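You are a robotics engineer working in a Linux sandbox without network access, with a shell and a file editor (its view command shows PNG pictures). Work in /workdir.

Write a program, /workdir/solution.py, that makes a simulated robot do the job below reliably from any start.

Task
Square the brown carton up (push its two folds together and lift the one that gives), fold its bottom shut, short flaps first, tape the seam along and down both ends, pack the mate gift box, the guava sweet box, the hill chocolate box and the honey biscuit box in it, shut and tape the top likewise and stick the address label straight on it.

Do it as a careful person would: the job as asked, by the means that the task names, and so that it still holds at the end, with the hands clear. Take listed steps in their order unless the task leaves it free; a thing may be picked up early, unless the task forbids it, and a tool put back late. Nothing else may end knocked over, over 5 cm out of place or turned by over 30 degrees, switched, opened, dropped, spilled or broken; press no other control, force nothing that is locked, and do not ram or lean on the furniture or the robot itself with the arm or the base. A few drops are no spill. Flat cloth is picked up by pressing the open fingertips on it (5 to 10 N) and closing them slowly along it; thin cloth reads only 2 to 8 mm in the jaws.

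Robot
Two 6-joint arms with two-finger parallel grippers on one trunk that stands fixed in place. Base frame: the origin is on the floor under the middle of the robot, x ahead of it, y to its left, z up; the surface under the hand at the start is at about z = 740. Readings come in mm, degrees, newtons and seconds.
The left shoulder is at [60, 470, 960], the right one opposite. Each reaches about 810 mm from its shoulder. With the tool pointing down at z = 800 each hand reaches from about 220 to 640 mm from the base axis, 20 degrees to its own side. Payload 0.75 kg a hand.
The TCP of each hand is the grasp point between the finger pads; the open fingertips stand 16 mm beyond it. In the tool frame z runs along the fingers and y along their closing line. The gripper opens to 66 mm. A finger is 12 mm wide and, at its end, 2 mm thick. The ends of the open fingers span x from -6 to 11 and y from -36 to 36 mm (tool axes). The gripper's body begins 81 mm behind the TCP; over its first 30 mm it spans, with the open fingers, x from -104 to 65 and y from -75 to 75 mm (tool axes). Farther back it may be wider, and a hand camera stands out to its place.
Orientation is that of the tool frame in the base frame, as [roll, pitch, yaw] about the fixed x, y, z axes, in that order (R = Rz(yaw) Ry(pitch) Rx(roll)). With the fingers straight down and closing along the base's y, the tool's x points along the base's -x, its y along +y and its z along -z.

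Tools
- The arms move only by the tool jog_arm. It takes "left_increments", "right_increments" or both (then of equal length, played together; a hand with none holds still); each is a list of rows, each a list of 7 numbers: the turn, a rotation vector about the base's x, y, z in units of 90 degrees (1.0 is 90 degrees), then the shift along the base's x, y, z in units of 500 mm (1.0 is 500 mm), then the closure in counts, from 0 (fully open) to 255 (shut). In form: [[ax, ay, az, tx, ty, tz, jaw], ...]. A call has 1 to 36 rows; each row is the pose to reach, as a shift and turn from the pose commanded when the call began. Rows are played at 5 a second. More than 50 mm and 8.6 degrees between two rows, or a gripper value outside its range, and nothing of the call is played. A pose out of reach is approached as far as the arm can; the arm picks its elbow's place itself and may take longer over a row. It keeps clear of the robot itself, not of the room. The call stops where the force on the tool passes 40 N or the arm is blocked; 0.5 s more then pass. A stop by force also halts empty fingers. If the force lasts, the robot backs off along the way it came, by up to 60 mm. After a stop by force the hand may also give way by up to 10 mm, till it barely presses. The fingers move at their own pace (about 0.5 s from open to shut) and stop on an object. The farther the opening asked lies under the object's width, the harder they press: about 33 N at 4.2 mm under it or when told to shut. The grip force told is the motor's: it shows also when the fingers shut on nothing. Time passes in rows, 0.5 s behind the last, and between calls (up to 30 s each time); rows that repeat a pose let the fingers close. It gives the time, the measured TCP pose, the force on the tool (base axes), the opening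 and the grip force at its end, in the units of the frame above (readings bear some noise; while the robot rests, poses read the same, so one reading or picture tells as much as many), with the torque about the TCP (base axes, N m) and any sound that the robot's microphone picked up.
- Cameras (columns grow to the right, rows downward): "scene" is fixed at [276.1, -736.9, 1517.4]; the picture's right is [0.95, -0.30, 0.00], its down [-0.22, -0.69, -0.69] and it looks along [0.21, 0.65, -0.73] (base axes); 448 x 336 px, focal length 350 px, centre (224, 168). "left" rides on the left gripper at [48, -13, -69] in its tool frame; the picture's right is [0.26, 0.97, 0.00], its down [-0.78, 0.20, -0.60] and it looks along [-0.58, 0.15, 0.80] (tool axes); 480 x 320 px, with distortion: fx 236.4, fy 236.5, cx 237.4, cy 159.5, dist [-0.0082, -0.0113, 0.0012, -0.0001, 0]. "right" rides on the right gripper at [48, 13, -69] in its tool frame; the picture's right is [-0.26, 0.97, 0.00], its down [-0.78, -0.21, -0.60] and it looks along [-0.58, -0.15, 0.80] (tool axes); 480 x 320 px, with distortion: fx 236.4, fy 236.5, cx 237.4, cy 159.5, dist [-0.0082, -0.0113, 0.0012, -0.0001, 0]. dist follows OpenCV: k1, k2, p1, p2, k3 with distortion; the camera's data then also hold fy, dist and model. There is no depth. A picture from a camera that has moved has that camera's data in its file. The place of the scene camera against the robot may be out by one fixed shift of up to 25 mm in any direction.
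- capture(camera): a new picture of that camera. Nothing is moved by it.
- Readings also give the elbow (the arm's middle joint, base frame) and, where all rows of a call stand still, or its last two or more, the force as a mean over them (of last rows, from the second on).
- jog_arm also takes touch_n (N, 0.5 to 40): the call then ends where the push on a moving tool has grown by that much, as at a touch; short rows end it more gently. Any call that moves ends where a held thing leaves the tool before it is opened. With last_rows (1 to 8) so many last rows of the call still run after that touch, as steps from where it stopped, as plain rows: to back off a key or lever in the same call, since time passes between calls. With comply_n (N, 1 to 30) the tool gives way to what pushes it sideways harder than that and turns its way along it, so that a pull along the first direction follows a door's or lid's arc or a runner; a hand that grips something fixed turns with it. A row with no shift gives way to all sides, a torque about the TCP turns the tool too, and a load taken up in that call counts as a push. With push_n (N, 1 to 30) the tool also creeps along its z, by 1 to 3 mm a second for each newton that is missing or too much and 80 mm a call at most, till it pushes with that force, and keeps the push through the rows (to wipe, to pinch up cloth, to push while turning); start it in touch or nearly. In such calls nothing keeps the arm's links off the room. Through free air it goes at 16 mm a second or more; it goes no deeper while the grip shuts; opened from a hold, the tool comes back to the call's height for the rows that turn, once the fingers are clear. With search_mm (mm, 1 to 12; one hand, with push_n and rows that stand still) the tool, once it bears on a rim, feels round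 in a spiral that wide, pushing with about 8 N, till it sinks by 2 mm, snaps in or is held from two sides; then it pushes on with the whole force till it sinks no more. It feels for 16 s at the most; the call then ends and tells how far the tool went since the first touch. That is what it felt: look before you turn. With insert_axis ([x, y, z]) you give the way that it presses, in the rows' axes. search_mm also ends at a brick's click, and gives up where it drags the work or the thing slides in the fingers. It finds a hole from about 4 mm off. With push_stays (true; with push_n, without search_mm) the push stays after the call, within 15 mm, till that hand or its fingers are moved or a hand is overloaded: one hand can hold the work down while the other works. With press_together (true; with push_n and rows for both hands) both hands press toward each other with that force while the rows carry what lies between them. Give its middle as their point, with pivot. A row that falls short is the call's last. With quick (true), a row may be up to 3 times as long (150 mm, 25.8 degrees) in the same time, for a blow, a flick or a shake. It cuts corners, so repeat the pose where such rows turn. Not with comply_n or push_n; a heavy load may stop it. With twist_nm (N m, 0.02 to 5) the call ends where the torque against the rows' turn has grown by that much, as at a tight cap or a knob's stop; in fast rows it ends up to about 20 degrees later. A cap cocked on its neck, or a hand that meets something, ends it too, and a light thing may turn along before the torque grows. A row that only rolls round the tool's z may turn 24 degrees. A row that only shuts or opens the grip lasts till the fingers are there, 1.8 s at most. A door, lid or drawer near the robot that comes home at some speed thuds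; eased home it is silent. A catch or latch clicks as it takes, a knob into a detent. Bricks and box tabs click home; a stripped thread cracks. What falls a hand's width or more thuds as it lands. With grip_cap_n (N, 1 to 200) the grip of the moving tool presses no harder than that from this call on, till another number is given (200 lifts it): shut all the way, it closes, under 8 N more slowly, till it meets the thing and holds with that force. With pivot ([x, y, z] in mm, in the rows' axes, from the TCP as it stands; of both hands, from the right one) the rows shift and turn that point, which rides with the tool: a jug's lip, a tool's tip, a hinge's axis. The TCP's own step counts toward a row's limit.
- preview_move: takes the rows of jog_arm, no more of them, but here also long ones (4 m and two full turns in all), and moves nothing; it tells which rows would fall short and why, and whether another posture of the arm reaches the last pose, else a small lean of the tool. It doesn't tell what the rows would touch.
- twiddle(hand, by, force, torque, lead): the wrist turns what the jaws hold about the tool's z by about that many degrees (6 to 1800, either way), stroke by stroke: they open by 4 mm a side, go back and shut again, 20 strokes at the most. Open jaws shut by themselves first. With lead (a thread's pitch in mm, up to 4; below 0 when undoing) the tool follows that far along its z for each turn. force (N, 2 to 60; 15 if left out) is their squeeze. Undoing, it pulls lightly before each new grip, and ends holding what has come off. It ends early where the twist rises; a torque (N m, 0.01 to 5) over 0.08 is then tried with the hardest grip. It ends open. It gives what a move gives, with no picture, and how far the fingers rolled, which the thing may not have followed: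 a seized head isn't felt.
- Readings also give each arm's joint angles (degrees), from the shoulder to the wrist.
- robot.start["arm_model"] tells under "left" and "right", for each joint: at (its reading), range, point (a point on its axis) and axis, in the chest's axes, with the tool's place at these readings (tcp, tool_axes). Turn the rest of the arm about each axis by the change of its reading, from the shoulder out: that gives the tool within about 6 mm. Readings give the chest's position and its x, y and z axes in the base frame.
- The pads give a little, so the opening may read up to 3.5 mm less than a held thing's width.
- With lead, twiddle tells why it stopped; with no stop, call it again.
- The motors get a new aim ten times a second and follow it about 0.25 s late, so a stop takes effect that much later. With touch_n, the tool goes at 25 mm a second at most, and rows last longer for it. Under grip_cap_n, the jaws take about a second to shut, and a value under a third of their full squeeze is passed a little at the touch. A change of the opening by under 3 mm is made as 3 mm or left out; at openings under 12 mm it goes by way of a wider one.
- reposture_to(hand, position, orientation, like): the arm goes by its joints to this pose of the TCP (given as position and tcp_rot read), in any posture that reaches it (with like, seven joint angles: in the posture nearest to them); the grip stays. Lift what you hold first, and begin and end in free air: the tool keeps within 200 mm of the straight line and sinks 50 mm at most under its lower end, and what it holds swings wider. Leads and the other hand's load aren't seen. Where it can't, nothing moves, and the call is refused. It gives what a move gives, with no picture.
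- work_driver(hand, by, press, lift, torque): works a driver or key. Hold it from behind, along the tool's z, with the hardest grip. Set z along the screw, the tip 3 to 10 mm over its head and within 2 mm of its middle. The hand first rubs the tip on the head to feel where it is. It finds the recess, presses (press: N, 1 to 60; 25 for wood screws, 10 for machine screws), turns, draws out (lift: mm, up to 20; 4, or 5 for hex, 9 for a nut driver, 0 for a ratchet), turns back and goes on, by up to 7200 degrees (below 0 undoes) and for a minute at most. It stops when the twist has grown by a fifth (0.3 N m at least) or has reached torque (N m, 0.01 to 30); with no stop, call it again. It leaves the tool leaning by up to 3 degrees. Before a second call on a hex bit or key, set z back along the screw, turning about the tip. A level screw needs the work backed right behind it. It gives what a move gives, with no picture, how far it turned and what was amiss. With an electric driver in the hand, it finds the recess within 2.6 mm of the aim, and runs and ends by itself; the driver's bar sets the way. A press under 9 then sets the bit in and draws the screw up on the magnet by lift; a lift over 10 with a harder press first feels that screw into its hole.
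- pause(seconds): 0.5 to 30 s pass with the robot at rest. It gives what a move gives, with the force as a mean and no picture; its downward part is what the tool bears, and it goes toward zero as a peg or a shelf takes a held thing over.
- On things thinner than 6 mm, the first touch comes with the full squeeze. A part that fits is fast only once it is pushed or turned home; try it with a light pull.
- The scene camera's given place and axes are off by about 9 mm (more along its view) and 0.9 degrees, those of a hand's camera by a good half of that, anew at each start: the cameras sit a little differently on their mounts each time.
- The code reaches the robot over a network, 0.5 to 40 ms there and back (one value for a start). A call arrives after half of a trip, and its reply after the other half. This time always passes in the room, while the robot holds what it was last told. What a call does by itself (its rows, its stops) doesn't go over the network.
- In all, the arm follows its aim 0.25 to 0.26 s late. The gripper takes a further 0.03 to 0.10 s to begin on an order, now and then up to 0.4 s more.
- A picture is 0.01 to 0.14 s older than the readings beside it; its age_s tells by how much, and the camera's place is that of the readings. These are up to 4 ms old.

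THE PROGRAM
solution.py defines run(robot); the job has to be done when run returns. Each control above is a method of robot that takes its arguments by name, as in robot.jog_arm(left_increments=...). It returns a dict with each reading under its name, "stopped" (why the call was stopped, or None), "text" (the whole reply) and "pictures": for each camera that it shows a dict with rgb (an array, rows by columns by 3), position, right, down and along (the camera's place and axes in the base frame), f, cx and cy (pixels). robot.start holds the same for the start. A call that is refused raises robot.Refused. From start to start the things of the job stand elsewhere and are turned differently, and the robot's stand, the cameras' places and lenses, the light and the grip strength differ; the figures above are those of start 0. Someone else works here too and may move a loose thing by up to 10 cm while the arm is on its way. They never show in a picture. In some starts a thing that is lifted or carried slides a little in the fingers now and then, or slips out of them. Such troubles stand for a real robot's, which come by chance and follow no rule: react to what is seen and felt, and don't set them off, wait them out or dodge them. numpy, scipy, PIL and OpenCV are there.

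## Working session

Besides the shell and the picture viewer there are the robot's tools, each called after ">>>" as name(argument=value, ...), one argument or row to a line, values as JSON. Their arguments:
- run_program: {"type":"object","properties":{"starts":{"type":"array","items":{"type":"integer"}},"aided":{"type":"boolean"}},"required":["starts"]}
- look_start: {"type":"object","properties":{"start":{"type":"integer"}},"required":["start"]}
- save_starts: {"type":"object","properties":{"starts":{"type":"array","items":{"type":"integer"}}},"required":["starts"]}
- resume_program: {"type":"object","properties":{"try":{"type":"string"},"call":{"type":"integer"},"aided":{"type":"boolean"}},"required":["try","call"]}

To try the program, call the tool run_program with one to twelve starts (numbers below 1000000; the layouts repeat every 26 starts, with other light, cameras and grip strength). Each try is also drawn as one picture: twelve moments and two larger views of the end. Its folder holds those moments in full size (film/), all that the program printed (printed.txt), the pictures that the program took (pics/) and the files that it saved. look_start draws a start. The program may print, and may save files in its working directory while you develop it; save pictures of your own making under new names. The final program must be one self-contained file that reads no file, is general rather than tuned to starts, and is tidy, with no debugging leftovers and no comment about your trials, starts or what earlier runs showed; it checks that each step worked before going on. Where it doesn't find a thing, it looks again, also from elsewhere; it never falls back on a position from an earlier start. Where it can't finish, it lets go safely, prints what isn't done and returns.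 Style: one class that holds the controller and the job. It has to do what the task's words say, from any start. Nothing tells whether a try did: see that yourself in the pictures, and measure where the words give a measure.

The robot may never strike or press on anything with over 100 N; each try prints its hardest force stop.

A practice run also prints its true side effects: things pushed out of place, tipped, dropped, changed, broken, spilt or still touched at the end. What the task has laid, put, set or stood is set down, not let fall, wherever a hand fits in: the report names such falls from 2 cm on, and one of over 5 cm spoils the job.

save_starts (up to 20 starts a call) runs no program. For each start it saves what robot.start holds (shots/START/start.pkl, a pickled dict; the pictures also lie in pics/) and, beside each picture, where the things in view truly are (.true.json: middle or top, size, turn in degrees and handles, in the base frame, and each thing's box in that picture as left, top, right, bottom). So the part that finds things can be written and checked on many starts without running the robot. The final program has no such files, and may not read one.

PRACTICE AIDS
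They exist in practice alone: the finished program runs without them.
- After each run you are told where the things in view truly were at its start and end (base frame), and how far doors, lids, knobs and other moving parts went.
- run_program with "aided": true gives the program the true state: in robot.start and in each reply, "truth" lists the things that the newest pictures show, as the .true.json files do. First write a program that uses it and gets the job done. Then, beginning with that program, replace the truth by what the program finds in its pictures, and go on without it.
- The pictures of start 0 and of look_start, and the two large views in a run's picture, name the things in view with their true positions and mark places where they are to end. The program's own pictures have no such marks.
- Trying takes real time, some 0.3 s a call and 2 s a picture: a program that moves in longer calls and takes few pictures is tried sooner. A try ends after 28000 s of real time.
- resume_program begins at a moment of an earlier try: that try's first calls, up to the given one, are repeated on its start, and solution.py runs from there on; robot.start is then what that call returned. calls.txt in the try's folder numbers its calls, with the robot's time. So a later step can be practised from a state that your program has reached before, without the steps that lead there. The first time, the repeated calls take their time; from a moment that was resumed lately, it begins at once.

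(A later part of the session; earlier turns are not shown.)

```bash
cd /workdir; cat src/g_tape.py
```

```text
    # Taping

    def on_handle(self, place, up, opening):
        """The right hand on the handle of the gun that lies at a place, as it holds it to tape."""
        return on_gun(HANDLE, *place) + up * Z, turn(Z * place[2]) @ turn(Y * -36) @ turn(X * 180), opening

    def on_butt(self, place, end, up, opening, ahead=0, lean=0):
        """The right hand from above on the end of the handle, with its camera toward the gun's nose or (-1) away."""
        way = heading(place[2])
        return on_gun(BUTT, *place) + up * Z + ahead * way, leaning(end * way, (-way, lean)), opening

    def rolling(self, distance, up, tilt, aside=0):
        """The right hand with the gun's roller at a place by the seam, and its handle raised by `tilt`."""
        middle, along, across = self.frame()
        frame = np.column_stack([-along * cos(tilt) - Z * sin(tilt), Z * cos(tilt) - along * sin(tilt), -across])
        roller = middle + distance * along + (aside + self.gun_aside) * across + (up + 2) * Z
        return roller + frame @ (GUN_GRIP - ROLLER), frame @ turn(Y * self.gun_swing) @ GUN_SAG, 0

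    def gun_margin(self, place):
        """Above zero if the hand can take the gun at a place as it must, and its wrist stays bent the usual way."""
        poses = [self.on_handle(place, up, 56) for up in (0, 42, 95, 170)]
        q = np.array([inverse(RIGHT, p) for p in poses])
        return min(10 * place[3] - 1, q[:, 3].min(), q[:, 4].min() - 8, 152 - q[:, 5].max(), min(leeway(RIGHT, p) for p in poses) - 8,
                   clearance(hull(56) @ poses[0][1].T + poses[0][0], self.blocks('table', 'gun')) / 2)

    def gun_spot(self):
        """The place nearest to the gun's own where the hand takes it well."""
        changes = sorted(itertools.product(range(-40, 101, 10), range(-60, 61, 10), range(-30, 61, 5)), key=lambda c: norm(vec(*c) * (1, 1, 2)))
        spots = (vec(*(self.gun_home[:3] + change), 1) for change in changes)
        return next((spot for spot in spots if self.gun_margin(spot) > 5), self.gun_home)

    def see_gun(self, closely):
        """Finds the gun; returns whether it lies as it was thought to."""
        before = self.gun
        if closely:
            self.travel({RIGHT: [self.on_handle(before, 140, OPEN)]})
        if not (closely and self.seek_gun([self.look(RIGHT)], np.linalg.norm(self.cells[..., :2] - before[:2], axis=2) < 240)):
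            self.search(RIGHT, 'tape gun', lambda views: self.seek_gun(views, self.cells[..., 1] < 0), before)
        return norm(self.gun[:2] - before[:2]) < 25 and abs(wrap(self.gun[2] - before[2])) < 12 and self.gun[3] == before[3]

    def move_gun(self, spot):
        """Slides the gun to a spot; from afar, or from its wrong side, it is lifted till it hangs and laid down there."""
        place, hang = self.gun, self.gun[3] < 0 or norm(self.gun[:2] - spot[:2]) > 130

        def way(end):
            if not hang:
                return [self.on_butt(place + wrap(spot - place) * k, end, 3, 0) for k in np.linspace(0, 1, 6)]
            laying = (290, 150, 0), (275, 150, 35), (238, 150, 35), (195, 30, 35), (168, 0, 30), (80, 0, 12), (5, 0, 0)
            return [self.on_butt(place, end, 290, 0)] + [self.on_butt(spot, end * place[3], up, 0, *rest) for up, *rest in laying]

        def room(end):
            return end + min(min(leeway(RIGHT, p), clearance(self.body(RIGHT, p), self.blocks('table', 'gun')))
                             for p in [self.on_butt(place, end, 0, OPEN)] + way(end))

        for end in sorted((1, -1), key=room, reverse=True):
            self.travel({RIGHT: [self.on_butt(place, end, 70, OPEN)]})
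            if not self.go(RIGHT, self.on_butt(place, end, 0, OPEN), step=15):
                break
            self.go(RIGHT, self.on_butt(place, end, 90, OPEN))
        else:
            return
        self.settle([RIGHT], tries=1)
        self.grip([RIGHT], 0, grip_cap_n=14 if hang else 200)
        poses = way(end)
        if self.holds(RIGHT, 23, 3):
            del self.obstacles['gun']
            self.load[RIGHT] = vec(0, 0, 260) + BOX_POINTS * 90 if hang else np.zeros((1, 3))
            if hang and self.has_gun(self.go(RIGHT, poses.pop(0), step=15, hold=3)):
                self.grip([RIGHT], 0, grip_cap_n=200)
                self.has_gun(self.travel({RIGHT: [poses.pop(0)]}, step=30, swing=8))
            if self.has_gun():
                self.go(RIGHT, *poses, step=10, swing=4, hold=1)
            self.load[RIGHT] = np.zeros((0, 3))
            self.note_gun(spot)
        self.grip([RIGHT], OPEN, grip_cap_n=200)
        self.go(RIGHT, shifted(self.goal[RIGHT], 80 * Z))

    def lift_gun(self):
        """Lifts the gun, at first with a light grip, so that it sags as far as it ever will."""
        def pose(up, opening):
            return self.on_handle(self.gun, up, opening)

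        self.go(RIGHT, pose(42, 56))
        self.settle([RIGHT])
        self.go(RIGHT, pose(0, 56), step=15)
        self.settle([RIGHT], tries=1)
        self.grip([RIGHT], 0, grip_cap_n=20)
        lifted = self.holds(RIGHT, 23, 3) and not self.go(RIGHT, *(pose(up, 0) for up in (10, 22, 36, 52, 70, 95, 120, 145, 170)))
        self.grip([RIGHT], 0, grip_cap_n=200)
        if lifted and self.holds(RIGHT, 23, 3):
            self.load[RIGHT] = (GUN_HULL - GUN_GRIP) @ GUN_SAG
            del self.obstacles['gun']
        elif self.holds(RIGHT, 23, 3):
            self.go(RIGHT, pose(0, 0), pose(0, 56), pose(60, 56), step=15)
        else:
            self.go(RIGHT, shifted(self.goal[RIGHT], 0, 56), pose(170, 56))
        return self.has_gun()

    def take_gun(self):
        for _ in range(12):
            handy = self.gun_margin(self.gun) > 0
            if not self.see_gun(handy):
                continue
            if self.gun_home is None:
                self.gun_home = self.gun
            if not handy:
                self.move_gun(self.gun_spot())
            elif self.lift_gun():
                return
        raise RuntimeError('the tape gun is not to be gripped')

    def has_gun(self, stop=None):
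        if stop == 'slip' or not self.holds(RIGHT, 25, 8):
            self.load[RIGHT] = np.zeros((0, 3))
        return len(self.load[RIGHT]) > 0

    def bring_gun(self, pose, left):
        """Carries the gun to pose(), and the left hand to left(); if it has slipped out, it is picked up again.

        The gun is swung close by the robot, clear of what stands along the far side of the table."""
        close_by = vec(290, -450, 1060), turn(Z * -50) @ turn(Y * 70) @ turn(X * 90) @ GUN_SAG, 0
        for _ in range(4):
            if not self.has_gun():
                self.gun = vec(*(self.pose(RIGHT)[0] + self.pose(RIGHT)[1] @ GUN_SAG.T @ -GUN_GRIP)[:2], 0, 0)
                self.go(RIGHT, shifted(self.goal[RIGHT], 50 * Z, OPEN))
                self.see_carton(self.overview())
                self.take_gun()
            if self.has_gun(self.travel({RIGHT: [close_by, pose()], LEFT: [left()]}, step=36, swing=9)):
                return
        raise RuntimeError('the tape gun keeps slipping out')

    def put_gun(self):
        spot = self.gun_spot()
        for _ in range(3):
            self.bring_gun(lambda: self.on_handle(spot, 130, 0), lambda: self.resting(LEFT))
            if self.has_gun(self.go(RIGHT, self.on_handle(spot, 75, 0))):
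                break
        self.go(RIGHT, self.on_handle(spot, 0, 0), step=12, hold=1)
        self.load[RIGHT] = np.zeros((0, 3))
        self.grip([RIGHT], 56)
        self.go(RIGHT, self.on_handle(spot, 110, 56), step=28)
        self.note_gun(spot)
        if norm((spot - self.gun_home) * (1, 1, 1.6, 0)) > 32:
            self.move_gun(self.gun_home)

    def astride(self, up, aside=0):
        """The left hand with a fingertip on each long flap; it is rolled a little, against the give of its wrist."""
        middle, along, across = self.frame()
        return tips_at(middle + 62 * along + aside * across + (up + 2) * Z, turn(along * -1.7) @ leaning(-along, (along, 38)), OPEN)

    def beside_seam(self, up):
        """The left hand with both fingertips on the back flap, clear of the tape."""
        middle, along, across = self.frame()
        return tips_at(middle + 20 * along + 70 * across + (up + 2) * Z, leaning(across, (across, 45)), 56)

    def along_seam(self):
        """The left hand where its camera looks along the seam."""
        middle, along, across = self.frame()
        return watching(LEFT, middle + 225 * along + 20 * across + 185 * Z, middle - 45 * along + 10 * Z)

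    def sight_gun(self, flaps):
        """Returns how far the gun's aim has to go aside for its roller to be on the seam, and how far aside the carton is seen."""
        view, c, (position, tool, _) = self.look(LEFT), self.carton, self.pose(RIGHT)
        frame = tool @ GUN_SAG.T @ turn(Y * -self.gun_swing)
        roller = position + frame @ (ROLLER - GUN_GRIP)
        place, _, carton_agrees = self.fit([view], lambda v: [('card', carton_shape(c.rim, *v, 0, *flaps))],
                                           c.place, (12, 12, 4), (20, 12, 6, 4))
        miss, _, gun_agrees = self.fit([view], lambda v: [('orange', tape_shape(roller + frame @ v[:3], frame @ turn(Y * v[3])))],
                                       (0, 0, 0, 0), (6, 6, 20, 3), (28, 16, 8, 4))
        if min(carton_agrees, gun_agrees) < .25:
            return 0, 0
        middle, _, across = self.frame(place)
        aside = (roller + frame @ miss[:3] - middle) @ across
        c.place[2] = (c.place[2] + place[2]) / 2
        middle, _, across = self.frame()
        return (roller - middle) @ across - aside - self.gun_aside, (place - c.place) @ across

    def roll(self, *way, step=10, **options):
        """Takes the gun through places as `rolling` has them; returns the sounds that it made."""
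        before = len(self.heard)
        if self.has_gun():
            self.has_gun(self.go(RIGHT, *(self.rolling(*place) for place in way), step=step, swing=4, **options))
        return self.heard[before:]

    def start_tape(self, low):
        """Presses the roller on the far end till the tape is heard to run off. Returns where it is aimed, or None."""
        self.roll((-166, 20, 82), (-162, -10, 90), step=30)
        sighted = self.gun_aside
        for aim, aside in (-88, 0), (-82, 16), (-82, -16), (-72, 0):
            self.gun_aside = sighted + aside
            self.roll((-157, low, 95), step=30)
            self.roll((aim, low, 100, 10), hold=1)
            if 'rip' in self.roll((aim, low + 27, 100, 10), step=7):
                return aim
            self.roll((-157, low + 27, 92), step=25)
        self.roll((-160, 0, 88), (-168, 45, 74), step=25)
        return None

    def roll_on_top(self, aim):
        """Rolls over the far edge, higher if it catches there, and sets the roller on the middle of the seam.

        The gun tends to swing in the jaws at the edge, and the seam then holds its roller aside till that is lifted."""
        along, on_top = self.frame()[1], (-62, 3, 66)
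        self.roll((aim, 0, 100, 8), (aim - 8, 12, 98, 6), (aim - 8, 21, 96, 4), (aim - 8, 8, 90), (-82, 5, 79), on_top, step=8)
        for up in 16, 26, 36:
            if self.lag(RIGHT) @ along > 14:
                self.roll((-74, up, 68), (-62, up, 66), on_top, step=8)
        self.go(LEFT, self.astride(15), shifted(self.astride(35), 45 * along), self.along_seam(), step=45, swing=8.4, hold=1)
        for _ in range(3):
            aside = self.sight_gun((90, 90, 90, 90))[0]
            if abs(aside) < 7 and self.holds(RIGHT, 23, 2.2):
                self.gun_swing += aside / GUN_REACH
                break
            self.roll((-84, 24, 66), step=8)
            self.gun_swing += aside / GUN_REACH
            self.roll((-84, 24, 66), (-84, 24, 66), (-80, 3, 66), step=8)

    def roll_along(self, slack):
        """Rolls along the seam till the roller drops over the near edge.

        Returns where that was, and how much lower than usual the gun had to be aimed."""
        self.go(LEFT, shifted(self.beside_seam(60), 110 * self.frame()[1]), self.beside_seam(35), step=45, swing=8.4)
        self.go(LEFT, self.beside_seam(-14), step=14)
        self.roll((-30, 1 - slack / 3, 60), (40, -2 - slack * 2 / 3, 52), (90, -5 - slack, 40), (112, -5 - slack, 34), step=14)
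        levels = [self.lag(RIGHT)[2]]
        for edge in range(122, 175, 7):
            self.roll((edge, -5 - slack, 32), step=7)
            levels.append(self.lag(RIGHT)[2])
            if levels[-1] > max(levels[0] + 5, 5.5) or levels[-2] > levels[0] + 5:
                break
        return edge, np.clip(-2 - levels[0] - slack, 0, 10)

    def end_tape(self, tab, slack, edge, lower):
        """Rolls down the near end, and raises the handle till the blade cuts. Returns whether it was heard to."""
        low, aim = 26 - tab - lower, 104 - slack
        self.roll((edge, -lower, 26), (edge - 4, 2 - lower, 22), (114, -1 - lower, 22), (aim, -5 - lower, 22), (aim, low, 22), step=7)
        cut = any('snap' in self.roll((aim, low, tilt - 20), (108, low, tilt - 10), (120, low, tilt - 4), (140, low, tilt), step=7)
                  for tilt in (56, 66))
        self.roll((165, -20, 58), (175, 10, 58), (175, 70, 58), (175, 70, 58, -100), step=25)
        return cut

    def lay_tape(self, tab):
        """Rolls tape up the far end, along the seam and down the near end, while the left hand holds the carton.

        Tape only takes where the roller bears hard on the card, so the roller is aimed well into the carton;
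        the joints give, and so do the jaws, the weaker the more. Returns whether one whole strip was laid and cut."""
        self.gun_aside = self.gun_swing = 0
        self.bring_gun(lambda: self.rolling(-168, 45, 74), self.along_seam)
        miss, seen = self.sight_gun(self.carton.flaps)
        self.gun_aside, aside = miss + 7, 2 + np.clip(seen / 2, -4, 4)
        self.travel({LEFT: [self.astride(75, aside)]})
        self.go(LEFT, self.astride(40, aside), self.astride(-14, aside), step=15)
        laid = self.tips(LEFT)[2] < self.carton.rim + 20 and abs(self.lag(LEFT) @ self.frame()[2]) < 12
        if laid := laid and (aim := self.start_tape(15 - tab)):
            self.heard, slack = '', np.clip(.85 * (32 - self.now['right_finger_force']), 0, 10)
            self.roll_on_top(aim)
            ending = self.roll_along(slack)
            whole = 'snap' not in self.heard
            laid = self.end_tape(tab, slack, *ending) and whole
        self.go(LEFT, shifted(self.goal[LEFT], 65 * Z))
        return laid

    def taped(self, view, start, end):
        """The share of a line that is orange in a view: as red as the card beside it, but less blue."""
        points = np.linspace(start, end, 20) + vec(10, -10, -58, 58)[:, None, None] * self.frame()[2]
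        shades = np.log(sample(view.rgb, self.project(view, points)) + 8)
        red, _, blue = (shades[:2] - np.median(np.vstack(shades[2:]), 0)).T
        return ((red > -.3) & (red - blue > .14)).any(1).mean()

    def tape_seen(self):
        """Whether the strip is seen to come along the seam and to go down the near end; farther off it glares."""
        middle, along, across = self.frame()
        self.travel({LEFT: [watching(LEFT, middle + 235 * along + 150 * across + 190 * Z, middle + 50 * along)]})
        view, c = self.look(LEFT), self.carton
        place = self.fit([view], lambda v: [('card', carton_shape(c.rim, *v, 0, 90, 90, 90, 90))], c.place, (10, 10, 3), (14, 10, 6, 4))[0]
        middle, along, _ = self.frame(place)
        end = middle + (HALF_LENGTH + 2) * along
        shares = self.taped(view, middle + 20 * along + 2 * Z, middle + 112 * along + 2 * Z), self.taped(view, end - 12 * Z, end - 34 * Z)
        return min(shares) > .72

    def tape(self, spot, tab):
        self.gun_home = None
        for _ in range(4):
            self.take_gun()
            taped = self.lay_tape(tab) and self.tape_seen()
            self.put_gun()
            self.see_carton(self.overview(), (90, 90, 90, 90), self.carton.flaps)
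            if taped:
                return
            self.push_back(spot)
        raise RuntimeError('the tape does not lie all along the seam')
```

```bash
cd /workdir; cat src/a_head.py src/b_move.py
```

```text
"""Makes up, packs, tapes and labels a carton with two arms.

Lengths are in mm and angles in degrees. A pose is (TCP position, tool axes, opening).
The carton's own axes are `along` its seam, toward the robot, and `across` it, toward the left.
"""
import contextlib
import itertools
import re
from types import SimpleNamespace

import cv2
import numpy as np
from scipy.spatial.transform import Rotation

X, Y, Z = np.eye(3)
HANDS = LEFT, RIGHT = 'left', 'right'
SIDE = {LEFT: -1, RIGHT: 1}

# The robot.
SHOULDER = {LEFT: np.array([60.0, 470, 960]), RIGHT: np.array([60.0, -470, 960])}
UPPER_ARM, ELBOW_CRANK, FOREARM, WRIST, REACH = 305.9, 11.31, 300.0, 199.7, 590.0
JOINT_LOW = np.array([-175, -104, 33, -175, -105, -175])
JOINT_HIGH = np.array([175, 70, 178, 175, 126, 175])
OPEN, FINGERTIP = 66.0, 16.0
STICTION = np.array([.2, .15, .4, .12, .12, .2])
GIVE = np.array([.7, .43, .27, .7, .4, 2.4])  # degrees per N m
# Spread of an arm's faults: joint zeros, place of the arm, place and turn of its camera.
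FAULT_SPREAD = np.array([1, .4, .4, 3, 1.5, 3, 3, 3, 3, 3.5, 3.5, 3.5, .5, .5, .5])
EDGE_NOISE, CELL = 2.0, 4

# The things.
TABLE, TABLE_EDGE = 740.0, 225.0
HALF_LENGTH, HALF_WIDTH, WALL, FLAP = 122.0, 87.0, 101.0, 86.0
BOXES = {'mate gift box': ('green', (105, 55, 40)), 'guava sweet box': ('red', (90, 54, 34)),
         'hill chocolate box': ('purple', (100, 48, 26)), 'honey biscuit box': ('yellow', (85, 55, 40))}
BOX_POINTS = np.array([(a, b, 0) for a in np.linspace(-.5, .5, 5) for b in (-.5, 0, .5)])
LABEL, LABEL_HEIGHT = (114, 76), 75
HANDLE, BUTT, HUB, ROLLER = np.array([(-52, -17, 0), (-106, -17, 0), (37, 10.5, 0), (141.5, -50.5, 0)])
# Where the TCP holds the gun, and the tool's axes in the gun's once it has sagged in the jaws.
GUN_GRIP, GUN_SAG = np.array([-56, -17, -2.0]), Rotation.from_euler('xy', (180, -51), degrees=True).as_matrix()
GUN_REACH = np.radians(ROLLER[0] - GUN_GRIP[0])  # how far the roller goes for each degree that the gun swings in the jaws
GUN_HULL = np.array([(x, y, z) for x, y in ((153, -58), (60, -48), (-153, -28), (-153, -6), (-5, 45), (37, 63), (80, 45)) for z in (-29, 29)])
# Where both arms reach the carton well, as (x, y, yaw of `across`).
BOTTOM_SPOT, TURN_SPOT, PACK_SPOT, TOP_SPOT = (372, -90, 67), (312, -85, 85), (360, -25, 85), (392, -90, 67)
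# For each box: its place along the seam, the tool's lean toward the robot, and where along the box it is held.
STACKS = {'mate gift box': (-52, 30, 0), 'hill chocolate box': (-52, 30, 0),
          'guava sweet box': (60, -3, -18), 'honey biscuit box': (60, -3, -18)}
# Colours as log(red / green) and log(blue / green), less those of the table.
TINTS = [('table', 0, 0), ('table', .07, -.09), ('table', -.05, .07), ('grey', .17, .22), ('grey', .1, .36),
         ('green', -.27, -.2), ('red', 1.1, .27), ('red', .75, .27), ('purple', .48, .68),
         ('yellow', .3, -.5), ('yellow', .5, -.7), ('card', .38, -.06), ('card', .53, -.2),
         ('orange', .8, -.15), ('orange', .8, -.55)]


def vec(*parts):
    return np.array(parts, float)


def norm(v):
    return float(np.linalg.norm(v))


def unit(v):
    return v / (norm(v) + 1e-12)


def wrap(angle, period=360):
    return (angle + period / 2) % period - period / 2


def sin(angle):
    return np.sin(np.radians(angle))


def cos(angle):
    return np.cos(np.radians(angle))


def heading(yaw):
    return vec(cos(yaw), sin(yaw), 0)


def yaw_of(v):
    return np.degrees(np.arctan2(v[1], v[0]))


def turn(rotation_vector):
    return cv2.Rodrigues(np.radians(rotation_vector))[0]


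def turn_of(matrix):
    return Rotation.from_matrix(matrix).as_rotvec(degrees=True)


def axes(z, x):
    """Tool axes with the fingers along z and the camera's side toward x."""
    z = unit(z)
    y = unit(np.cross(z, x))
    return np.column_stack([np.cross(y, z), y, z])


def leaning(camera_side, *leans):
    """Axes of a tool that points down and leans by each (direction, angle)."""
    return axes(-Z - sum(way * sin(angle) / cos(angle) for way, angle in leans), camera_side)


def tips_at(point, tool, opening, side=0):
    """The pose with the fingertips' middle (or, by `side`, one fingertip) at a point."""
    return point - tool @ vec(0, side * opening / 2, FINGERTIP), tool, opening


def shifted(pose, shift=0, opening=None):
    return pose[0] + shift, pose[1], pose[2] if opening is None else opening


def backed(pose, distance, opening=None):
    return shifted(pose, -distance * pose[1][:, 2], opening)


def raised(pose):
    return shifted(backed(pose, 25), 35 * Z)


def between(a, b, share):
    return a[0] + (b[0] - a[0]) * share, turn(turn_of(b[1] @ a[1].T) * share) @ a[1], b[2]


def steps(a, b, step, swing):
    return max(norm(b[0] - a[0]) / step, norm(turn_of(b[1] @ a[1].T)) / swing)


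def watching(hand, eye, target, roll=0, opening=OPEN):
    """The pose from which a hand's camera sees a target just clear of the fingertips."""
    tool = axes(target - eye, (SHOULDER[hand] - eye) * (1, 1, 0) - 400 * Z) @ turn(Z * roll) @ turn(Y * 22)
    return eye - tool @ vec(48, 13 * SIDE[hand], -69), tool, opening


def forward(hand, q):
    """TCP, tool axes and elbow at these joint angles."""
    side = SIDE[hand]
    upper = turn(Z * side * q[0]) @ turn(Y * (q[1] + ELBOW_CRANK))
    lower = upper @ turn(Y * (q[2] - ELBOW_CRANK))
    tool = lower @ turn(Z * side * q[3]) @ turn(Y * q[4]) @ turn(Z * side * q[5])
    elbow = SHOULDER[hand] + upper[:, 2] * UPPER_ARM
    return elbow + lower[:, 2] * FOREARM + tool[:, 2] * WRIST, tool, elbow


def inverse(hand, pose, flipped=False):
    """Joint angles for a pose; the arm is stretched toward one that is out of reach."""
    side = SIDE[hand]
    wrist = pose[0] - pose[1][:, 2] * WRIST - SHOULDER[hand]
    bend = np.degrees(np.arccos(np.clip((wrist @ wrist - UPPER_ARM ** 2 - FOREARM ** 2)
                                        / (2 * UPPER_ARM * FOREARM), -1, 1)))
    lean = yaw_of((wrist[2], norm(wrist[:2]))) - yaw_of((UPPER_ARM + FOREARM * cos(bend), FOREARM * sin(bend)))
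    m = (turn(Z * yaw_of(wrist)) @ turn(Y * (lean + bend))).T @ pose[1]
    roll, pitch, spin = yaw_of(m[:, 2]), np.degrees(np.arccos(np.clip(m[2, 2], -1, 1))), yaw_of((-m[2, 0], m[2, 1]))
    if flipped:
        roll, pitch, spin = wrap(roll + 180), -pitch, wrap(spin + 180)
    return vec(side * yaw_of(wrist), lean - ELBOW_CRANK, bend + ELBOW_CRANK, side * roll, pitch, side * spin)


def nudged(hand, pose, q, change):
    """A pose after a small change of its joint angles `q`."""
    (a, a_tool, _), (b, b_tool, _) = forward(hand, q), forward(hand, q + change)
    return pose[0] + b - a, b_tool @ a_tool.T @ pose[1], pose[2]


def sag(q):
    """How far the joints give under the arm's own weight."""
    return vec(0, sin(q[1] + ELBOW_CRANK) + .43 * sin(q[1] + q[2]), .62 * sin(q[1] + q[2]), 0, 0, 0)


def pressing(hand, pose, force):
    """The pose to aim at so that the soft joints put a force on the fingertips at a pose."""
    q = inverse(hand, pose)
    tips = np.array([backed(nudged(hand, pose, q, d), -FINGERTIP)[0] for d in np.eye(6)]) - backed(pose, -FINGERTIP)[0]
    return nudged(hand, pose, q, GIVE * np.degrees(tips @ force) / 1000)


def leeway(hand, pose, flipped=False):
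    """Degrees between a pose and the nearest joint limit; below zero it is out of reach."""
    q = inverse(hand, pose, flipped)
    spare = REACH - norm(pose[0] - pose[1][:, 2] * WRIST - SHOULDER[hand])
    return min((q - JOINT_LOW).min(), (JOINT_HIGH - q).min(), spare / 2)


def hull(opening):
    """Points on the outside of the gripper, in tool axes."""
    points = [(x * (6 + .4 * min(d, 57)), y * (opening / 2 + 2 + .5 * min(d, 57)), d)
              for d in (0, 15, 30, 52, 75) for x in (-1, 1) for y in (-1, 1)]
    points += itertools.product((-22, 22), (-75, -38, 0, 38, 75), (92, 121))
    points += itertools.product((-122, -85, -50), (-25, 25), (109, 156))
    points += itertools.product((42, 72), (-22, 22), (83, 110))
    points += itertools.product((-30, 30), (-30, 30), (160, 200, 240))
    return np.array(points) * (1, 1, -1) + Z * FINGERTIP


def block(foot, yaw, size):
    """An upright block as (middle, axes, half size)."""
    return vec(*foot) + Z * size[2] / 2, turn(Z * yaw), vec(*size) / 2


def askew(size, x, y, z, yaw, roll, pitch):
    """A block that is tilted about its middle."""
    middle, frame, half = block((x, y, z), yaw, size)
    return middle, frame @ turn(Y * pitch) @ turn(X * roll), half


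def box_at(size, x, y, yaw, z=TABLE, roll=0, pitch=0):
    """A box by the middle of its underside; one that is propped up on something is higher, and may be tilted."""
    return SimpleNamespace(size=size, foot=vec(x, y, z), yaw=yaw, roll=roll, pitch=pitch)


def clearance(points, blocks):
    """Least distance from points to blocks, negative inside."""
    return min((np.abs((points - middle) @ frame) - half).max(1).min() for middle, frame, half in blocks)


def quad(corner, a, b):
    return np.array([corner, corner + a, corner + a + b, corner + b])


def plate(middle, a, b):
    return quad(middle - a / 2 - b / 2, a, b)


def faces(middle, frame, half):
    """The top and the sides of a block."""
    a, b, c = (frame * half).T
    return np.array([plate(middle + c, 2 * a, 2 * b)] + [plate(middle + s * u, 2 * v, 2 * c)
                                                         for u, v in ((a, b), (b, a)) for s in (-1, 1)])


def flat_shape(x, y, yaw, gape=0):
    """The flat carton, by the middle of its left fold, the way to the right one, and how far its sheets gape."""
    fold, u, w = vec(x, y, TABLE), heading(yaw), heading(yaw + 90)
    sheets = (2, 170, 267, 10.5, 0, 1), (170, 410, 275, 13, 1, 0), (2, 240, 274, 3, 0, 0), (240, 410, 267, 6, 0, 1)
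    return np.array([quad(fold + u * a + Z * (z + up * gape) - w * width / 2, u * (b - a) + Z * rise * gape, w * width)
                     for a, b, width, z, up, rise in sheets])


def tube_shape(x, y, yaw, angle):
    """The opened carton on its side, given like the flat one, with the angle at its right foot."""
    u, w = heading(yaw), heading(yaw + 90)
    foot, floor, wall = vec(x, y, TABLE + 2), u * 2 * HALF_LENGTH, (u * cos(angle) + Z * sin(angle)) * 2 * HALF_WIDTH
    return np.array([plate(foot + floor / 2 + k * (wall + 2 * Z), floor, w * 275) for k in (0, 1)]
                    + [plate(foot + wall / 2 + k * floor + (4 * k - 2) * u, wall, w * 267) for k in (0, 1)])


def carton_shape(rim, x, y, yaw, shear, near, far, back, front):
    """The standing carton, with its flaps folded in by the four angles."""
    a, b, quads = heading(yaw + 90) * (HALF_LENGTH + 1.5), heading(yaw + shear) * (HALF_WIDTH + 1.5), []
    quads.append(plate(vec(x, y, TABLE), 2 * a, 2 * b))
    for out, side, top, angle in (a, b, rim - 4, near), (-a, b, rim - 4, far), (b, a, rim, back), (-b, a, rim, front):
        inward = unit(np.cross(np.cross(out, side), side))
        quads.append(quad(vec(x, y, TABLE) + out - side, 2 * side, Z * (top - TABLE)))
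        width = side - 3 * unit(side)
        quads.append(quad(vec(x, y, top) + out - width, 2 * width, FLAP * (Z * cos(angle) + inward * sin(angle))))
    return np.array(quads)


def on_gun(points, x, y, yaw, side):
    """Where points of the gun are when it lies on the table."""
    return points * vec(1, side, side) @ turn(Z * yaw).T + (x, y, TABLE + 29)


def gun_shape(x, y, yaw, side):
    """The red parts of the tape gun: its handle and the hub of the roll, which a plate covers on one side."""
    if side < 0:
        return on_gun(faces(vec(-101, -17, 0), np.eye(3), vec(52, 11, 15)), x, y, yaw, side)
    rim = [HUB + 36 * heading(a) + 27 * Z for a in range(0, 360, 20)]
    hub = [[HUB + 27 * Z, rim[k - 2], rim[k - 1], rim[k]] for k in range(0, 18, 2)]
    return on_gun(np.vstack([faces(vec(-93, -17, 0), np.eye(3), vec(60, 11, 15)), hub]), x, y, yaw, side)


def tape_shape(roller, frame):
    """The side of the gun's roll, and of the tape from there round the roller, that faces the carton."""
    bends = [HUB - ROLLER + 52 * heading(a) for a in (170, 220, 270)] + [11 * heading(a) for a in (265, 330)]
    return np.array([quad(a - 23 * Z, b - a, 46 * Z) for a, b in zip(bends, bends[1:])]) @ frame.T + roller


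def label_shape(x, y, z, yaw, droop):
    """The label by the middle of its held end; the farther from there, the more steeply it hangs."""
    pieces = [LABEL[0] / 4 * (heading(yaw) * cos(droop * share) - Z * sin(droop * share)) for share in (0, .6, .9, 1)]
    return np.array([plate(vec(x, y, z) + end - piece / 2, piece, LABEL[1] * heading(yaw + 90))
                     for piece, end in zip(pieces, np.cumsum(pieces, 0))])


def outline(quads, shape):
    """Points on the outline of quads in a picture, as (face, edge, share of it, outward normal)."""
    sides = np.roll(quads, -1, 1) - quads
    length = np.linalg.norm(sides, axis=2)
    counts = np.clip(length // 5, 1, 60).astype(int).ravel()
    face, edge = np.divmod(np.repeat(np.arange(len(counts)), counts), 4)
    share = np.concatenate([(np.arange(n) + .5) / n for n in counts])
    point = quads[face, edge] + share[:, None] * sides[face, edge]
    normal = sides[face, edge][:, ::-1] * (1, -1) / (length[face, edge, None] + 1e-9)

    def covered(p):
        offset = p[:, None, None] - quads
        cross = sides[..., 0] * offset[..., 1] - sides[..., 1] * offset[..., 0]
        return ((cross > 0).all(2) | (cross < 0).all(2)).any(1)

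    ahead, behind = covered(point + .4 * normal), covered(point - .4 * normal)
    keep = (ahead != behind) & (point > 5).all(1) & (point < vec(shape[1], shape[0]) - 6).all(1)
    return face[keep], edge[keep], share[keep], (normal * np.where(ahead, -1, 1)[:, None])[keep]


def sample(image, pixels):
    pixels = pixels.astype(np.float32)
    return cv2.remap(image, pixels[..., 0], pixels[..., 1], cv2.INTER_LINEAR)


class CartonJob:
    """The controller and the job. A step that cannot be done raises RuntimeError."""

    def __init__(self, robot):
        self.robot, self.now = robot, robot.start
        self.fault = {h: np.zeros(15) for h in HANDS}
        self.goal, self.lead, self.aim, self.command, self.drift = {}, {}, {}, {}, {}
        for hand in HANDS:
            self.take_up(hand, self.unsagged(hand))
        self.load = {h: np.zeros((0, 3)) for h in HANDS}
        self.table_tint = {h: vec(-.18, -.22) for h in HANDS}
        self.cells = np.stack(np.broadcast_arrays(*np.mgrid[140:800:CELL, -820:520:CELL], TABLE), -1)
        self.obstacles = {'table': block((400, 0, TABLE - 100), 0, (2000, 3000, 100)),
                          'stand': block((0, 0, 0), 0, (376, 1230, 833))}
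        self.obstacles.update({h + ' shoulder': block(SHOULDER[h] * (1, 1, 0), 0, (160, 130, 940)) for h in HANDS})
        self.floor = self.tabletop = self.keep_free = self.flat = self.tube = self.carton = self.gun_home = self.label = None
        self.gun = vec(450, -520, 0, 0)  # x, y, yaw, and 1 if its hub is up, -1 if down, 0 if it has yet to be found
        self.boxes, self.packed, self.heard, self.unsure, self.owed = {}, [], '', set(), {}
        self.ajar = self.gun_aside = self.gun_swing = 0

    # Moving

    def joints(self, hand):
        return np.delete(self.now[hand + '_joint angles'], 2)

    def read(self, hand):
        """The pose that the motors tell."""
        tool = Rotation.from_euler('xyz', self.now[hand + '_tcp_rot'], degrees=True).as_matrix()
        return vec(*self.now[hand + '_position']), tool, self.now[hand + '_grip_width']

    def unsagged(self, hand):
        """The command that would hold the hand where it is."""
        return nudged(hand, self.read(hand), self.joints(hand), -sag(self.joints(hand)))

    def flipped(self, hand):
        return self.joints(hand)[4] < 0

    def corrected(self, hand, pose, sign, flipped=None):
        """Turns a motor pose into the true one (sign 1), or a true one into the motors' (sign -1)."""
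        fault = sign * self.fault[hand]
        q = inverse(hand, pose, self.flipped(hand) if flipped is None else flipped)
        return shifted(nudged(hand, pose, q, fault[:6]), fault[6:9])

    def pose(self, hand):
        return self.corrected(hand, self.read(hand), 1)

    def tips(self, hand, side=0):
        position, tool, opening = self.pose(hand)
        return position + tool @ vec(0, side * opening / 2, FINGERTIP)

    def lag(self, hand):
        return self.goal[hand][0] - self.pose(hand)[0]

    def force(self, hand):
        return vec(*self.now.get(hand + '_mean force', self.now[hand + '_force']))

    def holds(self, hand, width, play=5):
        return abs(self.read(hand)[2] + 1 - width) < play

    def take_up(self, hand, command):
        """Starts afresh from the pose that the robot holds as its command."""
        q = inverse(hand, command, self.flipped(hand))
        self.command[hand], self.aim[hand] = command, nudged(hand, command, q, sag(q))
        self.goal[hand], self.drift[hand] = self.corrected(hand, self.aim[hand], 1), (q + sag(q), np.zeros(6))
        self.drop_lead(hand)

    def commanded(self, hand, aim):
        """The pose to command so that the joints, which sag and stick, come to a motor pose."""
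        q, (last, drift) = inverse(hand, aim, self.flipped(hand)), self.drift[hand]
        drift = np.clip(drift + (q - last) / .15, -1, 1)
        self.aim[hand], self.drift[hand] = aim, (q, drift)
        return nudged(hand, aim, q, (STICTION + vec(0, sag(q)[1] / 2, 0, 0, 0, 0)) * drift - sag(q))

    def send(self, rows, **options):
        """Plays rows of motor poses. Returns why it stopped: None, 'touch', 'slip' or 'jam'."""
        pace = 3 if 'quick' in options else 1
        queue = [{h: self.commanded(h, r[min(k, len(r) - 1)]) for h, r in rows.items()} for k in range(max(map(len, rows.values())))]
        while queue:
            part, done, queue, self.owed = [self.command], [], [self.owed | row for row in queue], {}
            for k, row in enumerate(queue):
                count = 1 + int(max(steps(part[-1][h], row[h], 49 * pace, 8.4 * pace) for h in row))
                part, done = part + [{h: between(part[-1][h], row[h], (n + 1) / count) for h in row} for n in range(count)], done + [k] * count
            increments = {h + '_increments': [np.r_[turn_of(r[h][1] @ part[0][h][1].T) / 90, (r[h][0] - part[0][h][0]) / 500,
                                                    np.clip(255 * (1 - r[h][2] / OPEN), 0, 255)].tolist()
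                                              for r in part[1:37]] for h in queue[0]}
            self.now = self.robot.jog_arm(**increments, **options)
            self.heard += ' '.join(re.findall('heard:.*', self.now['text']))
            short = re.search(r'out of reach.*?row (\d+).*short by ([\d.]+) mm', self.now['text'])
            why = self.now['stopped'] or short and float(short.group(2)) > 14 and short.group(0)
            if not why:
                k = int(short.group(1)) if short else 36
                self.command = self.command | part[:k + 1][-1]
                self.unsure.update(rows if short else ())
                queue = queue[done[k]:] if len(done) > k else []
                continue
            number = re.search(r'row (\d+)', why)
            k = int(np.clip(int(number.group(1)) if number else 1, 1, len(done)))
            self.owed = {h: queue[0].get(h, self.command[h]) for h in HANDS if h not in rows}
            self.command = self.command | part[k]
            for hand in HANDS:
                self.command[hand] = shifted(self.unsagged(hand), 0, self.command[hand][2])
                self.unsure.add(hand)
            if 'held thing' in why and not any(len(self.load[h]) for h in HANDS):
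                queue = queue[done[k - 1] + 1:] or queue[-1:]
                continue
            for hand in rows:
                self.take_up(hand, self.command[hand])
            return 'touch' if 'as was asked' in why else 'slip' if 'held thing' in why else 'jam'
        return None

    def move(self, ways, step=30, swing=7, hold=0, **options):
        """Takes the hands in straight lines, and together, through their lists of poses."""
        rows, last = {h: [] for h in ways}, dict(self.aim)
        for poses in zip(*ways.values()):
            aims = {h: self.corrected(h, (p[0] + self.lead[h][0], self.lead[h][1] @ p[1], p[2]), -1)
                    for h, p in zip(ways, poses)}
            count = max(1, int(np.ceil(max(steps(last[h], aims[h], step, swing) for h in ways))))
            for h in ways:
                rows[h] += [between(last[h], aims[h], (k + 1) / count) for k in range(count)]
            last = aims
        self.goal.update({h: way[-1] for h, way in ways.items()})
        return self.send({h: r + r[-1:] * hold for h, r in rows.items()}, **options)

    def go(self, hand, *poses, **options):
        return self.move({hand: poses}, **options)

    def grip(self, hands, opening, **options):
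        self.goal.update({h: shifted(self.goal[h], 0, opening) for h in hands})
        return self.send({h: [shifted(self.aim[h], 0, opening)] for h in hands}, **options)

    def correct_lead(self, hand, gain=1.0, limit=45):
        shift, twist = self.lead[hand]
        shift = shift + gain * self.lag(hand)
        miss = turn_of(self.goal[hand][1] @ self.pose(hand)[1].T)
        self.lead[hand] = unit(shift) * min(norm(shift), limit), turn(miss * (gain == 1)) @ twist

    def settle(self, hands, tolerance=2.5, tries=2):
        """Makes up for the soft joints until the hands stand at their goals."""
        for _ in range(tries):
            if max(norm(self.lag(h)) for h in hands) < tolerance:
                return
            for h in hands:
                self.correct_lead(h)
            self.move({h: [self.goal[h]] for h in hands})

    def follow(self, ways, gain=.6, limit=30):
        """Leads the hands through poses against a load, pose by pose. Returns whether they got through."""
        for poses in zip(*ways.values()):
            stop = self.move({h: [p] for h, p in zip(ways, poses)}, step=12)
            if stop == 'jam' or max(norm(self.force(h)) for h in ways) > limit:
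                return False
            for h in ways:
                self.correct_lead(h, gain)
        return True

    def feel_down(self, hands):
        """Lowers the hands in small steps till they no longer follow."""
        for _ in range(8):
            before = {h: self.tips(h)[2] for h in hands}
            self.move({h: [shifted(self.goal[h], -4 * Z)] for h in hands}, hold=1)
            hands = [h for h in hands if before[h] - self.tips(h)[2] > 1.5]
            if not hands:
                return

    def drop_lead(self, *hands):
        self.lead.update({h: (np.zeros(3), np.eye(3)) for h in hands})

    def body(self, hand, pose):
        """Points on the gripper, its load and the underside of the forearm."""
        forearm = np.linspace(pose[0] - pose[1][:, 2] * WRIST, forward(hand, inverse(hand, pose))[2], 5) - 30 * Z
        return np.vstack([np.vstack([hull(pose[2]), self.load[hand]]) @ pose[1].T + pose[0], forearm])

    def blocks(self, *without):
        return [b for name, b in self.obstacles.items() if name not in without]

    def route(self, hand, start, end, opening, blocks):
        """Joint angles along a free way between two sets of them, lifted as little as needed."""
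        def lifted(q, angle):
            up = forward(hand, q - vec(0, angle, 0, 0, 0, 0))
            pose = up[0] + (forward(hand, q)[1] - up[1])[:, 2] * WRIST, forward(hand, q)[1]
            return np.clip(inverse(hand, pose, q[4] < 0), JOINT_LOW, JOINT_HIGH)

        best = None
        for rise, fall in (0, 0), (10, 0), (0, 10), (10, 10), (20, 8), (8, 20), (20, 20), (32, 15), (15, 32), (35, 35):
            knots = [start] + [lifted(q, a) for q, a in ((start, rise), (end, fall)) if a] + [end]
            way = np.vstack([start] + [np.linspace(a, b, 2 + int(np.abs(b - a).max() / 3))[1:]
                                       for a, b in zip(knots, knots[1:])])
            poses = [(*forward(hand, q)[:2], opening) for q in way]
            gaps = np.array([clearance(self.body(hand, p), blocks) for p in poses])
            gone = np.cumsum([0] + [norm(a[0] - b[0]) for a, b in zip(poses, poses[1:])])
            spare = (gaps - np.minimum(22, np.minimum(gaps[0] + gone / 8, gaps[-1] + (gone[-1] - gone) / 8))).min()
            if best is None or spare > best[0] + 2:
                best = spare, way
            if spare > -4:
                break
        return best[1]

    def travel(self, ways, step=75, swing=16, hold=1):
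        """Takes the hands quickly by their joints through lists of poses, round what is in the way."""
        rows = {}
        for hand, way in ways.items():
            blocks, flipped = self.blocks(), self.flipped(hand)
            for other in set(HANDS) - set(ways):
                position, tool, _ = self.pose(other)
                blocks.append((position + tool @ vec(-20, 0, -140), tool, vec(95, 70, 70)))
            last, poses, q = self.aim[hand], [], inverse(hand, self.aim[hand], flipped)
            for pose in way:
                if leeway(hand, pose, flipped) < -8:
                    raise RuntimeError(f'the {hand} hand does not reach {pose[0].round()}')
                route = self.route(hand, q, inverse(hand, self.corrected(hand, pose, -1), flipped), pose[2], blocks)
                fine = [(*forward(hand, a + (b - a) * k / 3)[:2], pose[2]) for a, b in zip(route, route[1:]) for k in (1, 2, 3)]
                for this, following in zip(fine, fine[1:] + [None]):
                    if following is None or steps(last, following, step, swing) > 1:
                        poses.append(last := this)
                q = route[-1]
            rows[hand] = poses + poses[-1:] * hold
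            self.goal[hand] = way[-1]
        self.drop_lead(*ways)
        stop = self.send(rows, quick=True)
        if stop == 'jam':
            raise RuntimeError('an arm was stopped on its way')
        for hand in self.unsure & set(ways) if hold and not stop else ():
            (position, tool, opening), aim, read = self.command[hand], self.aim[hand], self.read(hand)
            self.command[hand] = position + read[0] - aim[0], read[1] @ aim[1].T @ tool, opening
            self.unsure.remove(hand)
        return stop

    def repose(self, hand, pose, flipped):
        """Goes to a pose in free air, with the wrist bent the other way if need be."""
        if flipped == self.flipped(hand):
            self.travel({hand: [pose]})
            return
        aim = shifted(self.corrected(hand, pose, -1, flipped), 0, self.aim[hand][2])
        self.now = self.robot.reposture_to(
            hand=hand, position=aim[0].tolist(), like=np.insert(inverse(hand, aim, flipped), 2, 0).tolist(),
            orientation=Rotation.from_matrix(aim[1]).as_euler('xyz', degrees=True).tolist())
        if self.now['stopped']:
            raise RuntimeError('an arm was stopped on its way')
        self.take_up(hand, aim)
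        self.unsure.discard(hand)
        self.owed.pop(hand, None)

    def resting(self, hand):
        return watching(hand, vec(300, -SIDE[hand] * 330 - 70, 1180), vec(345, -90, 845))
```

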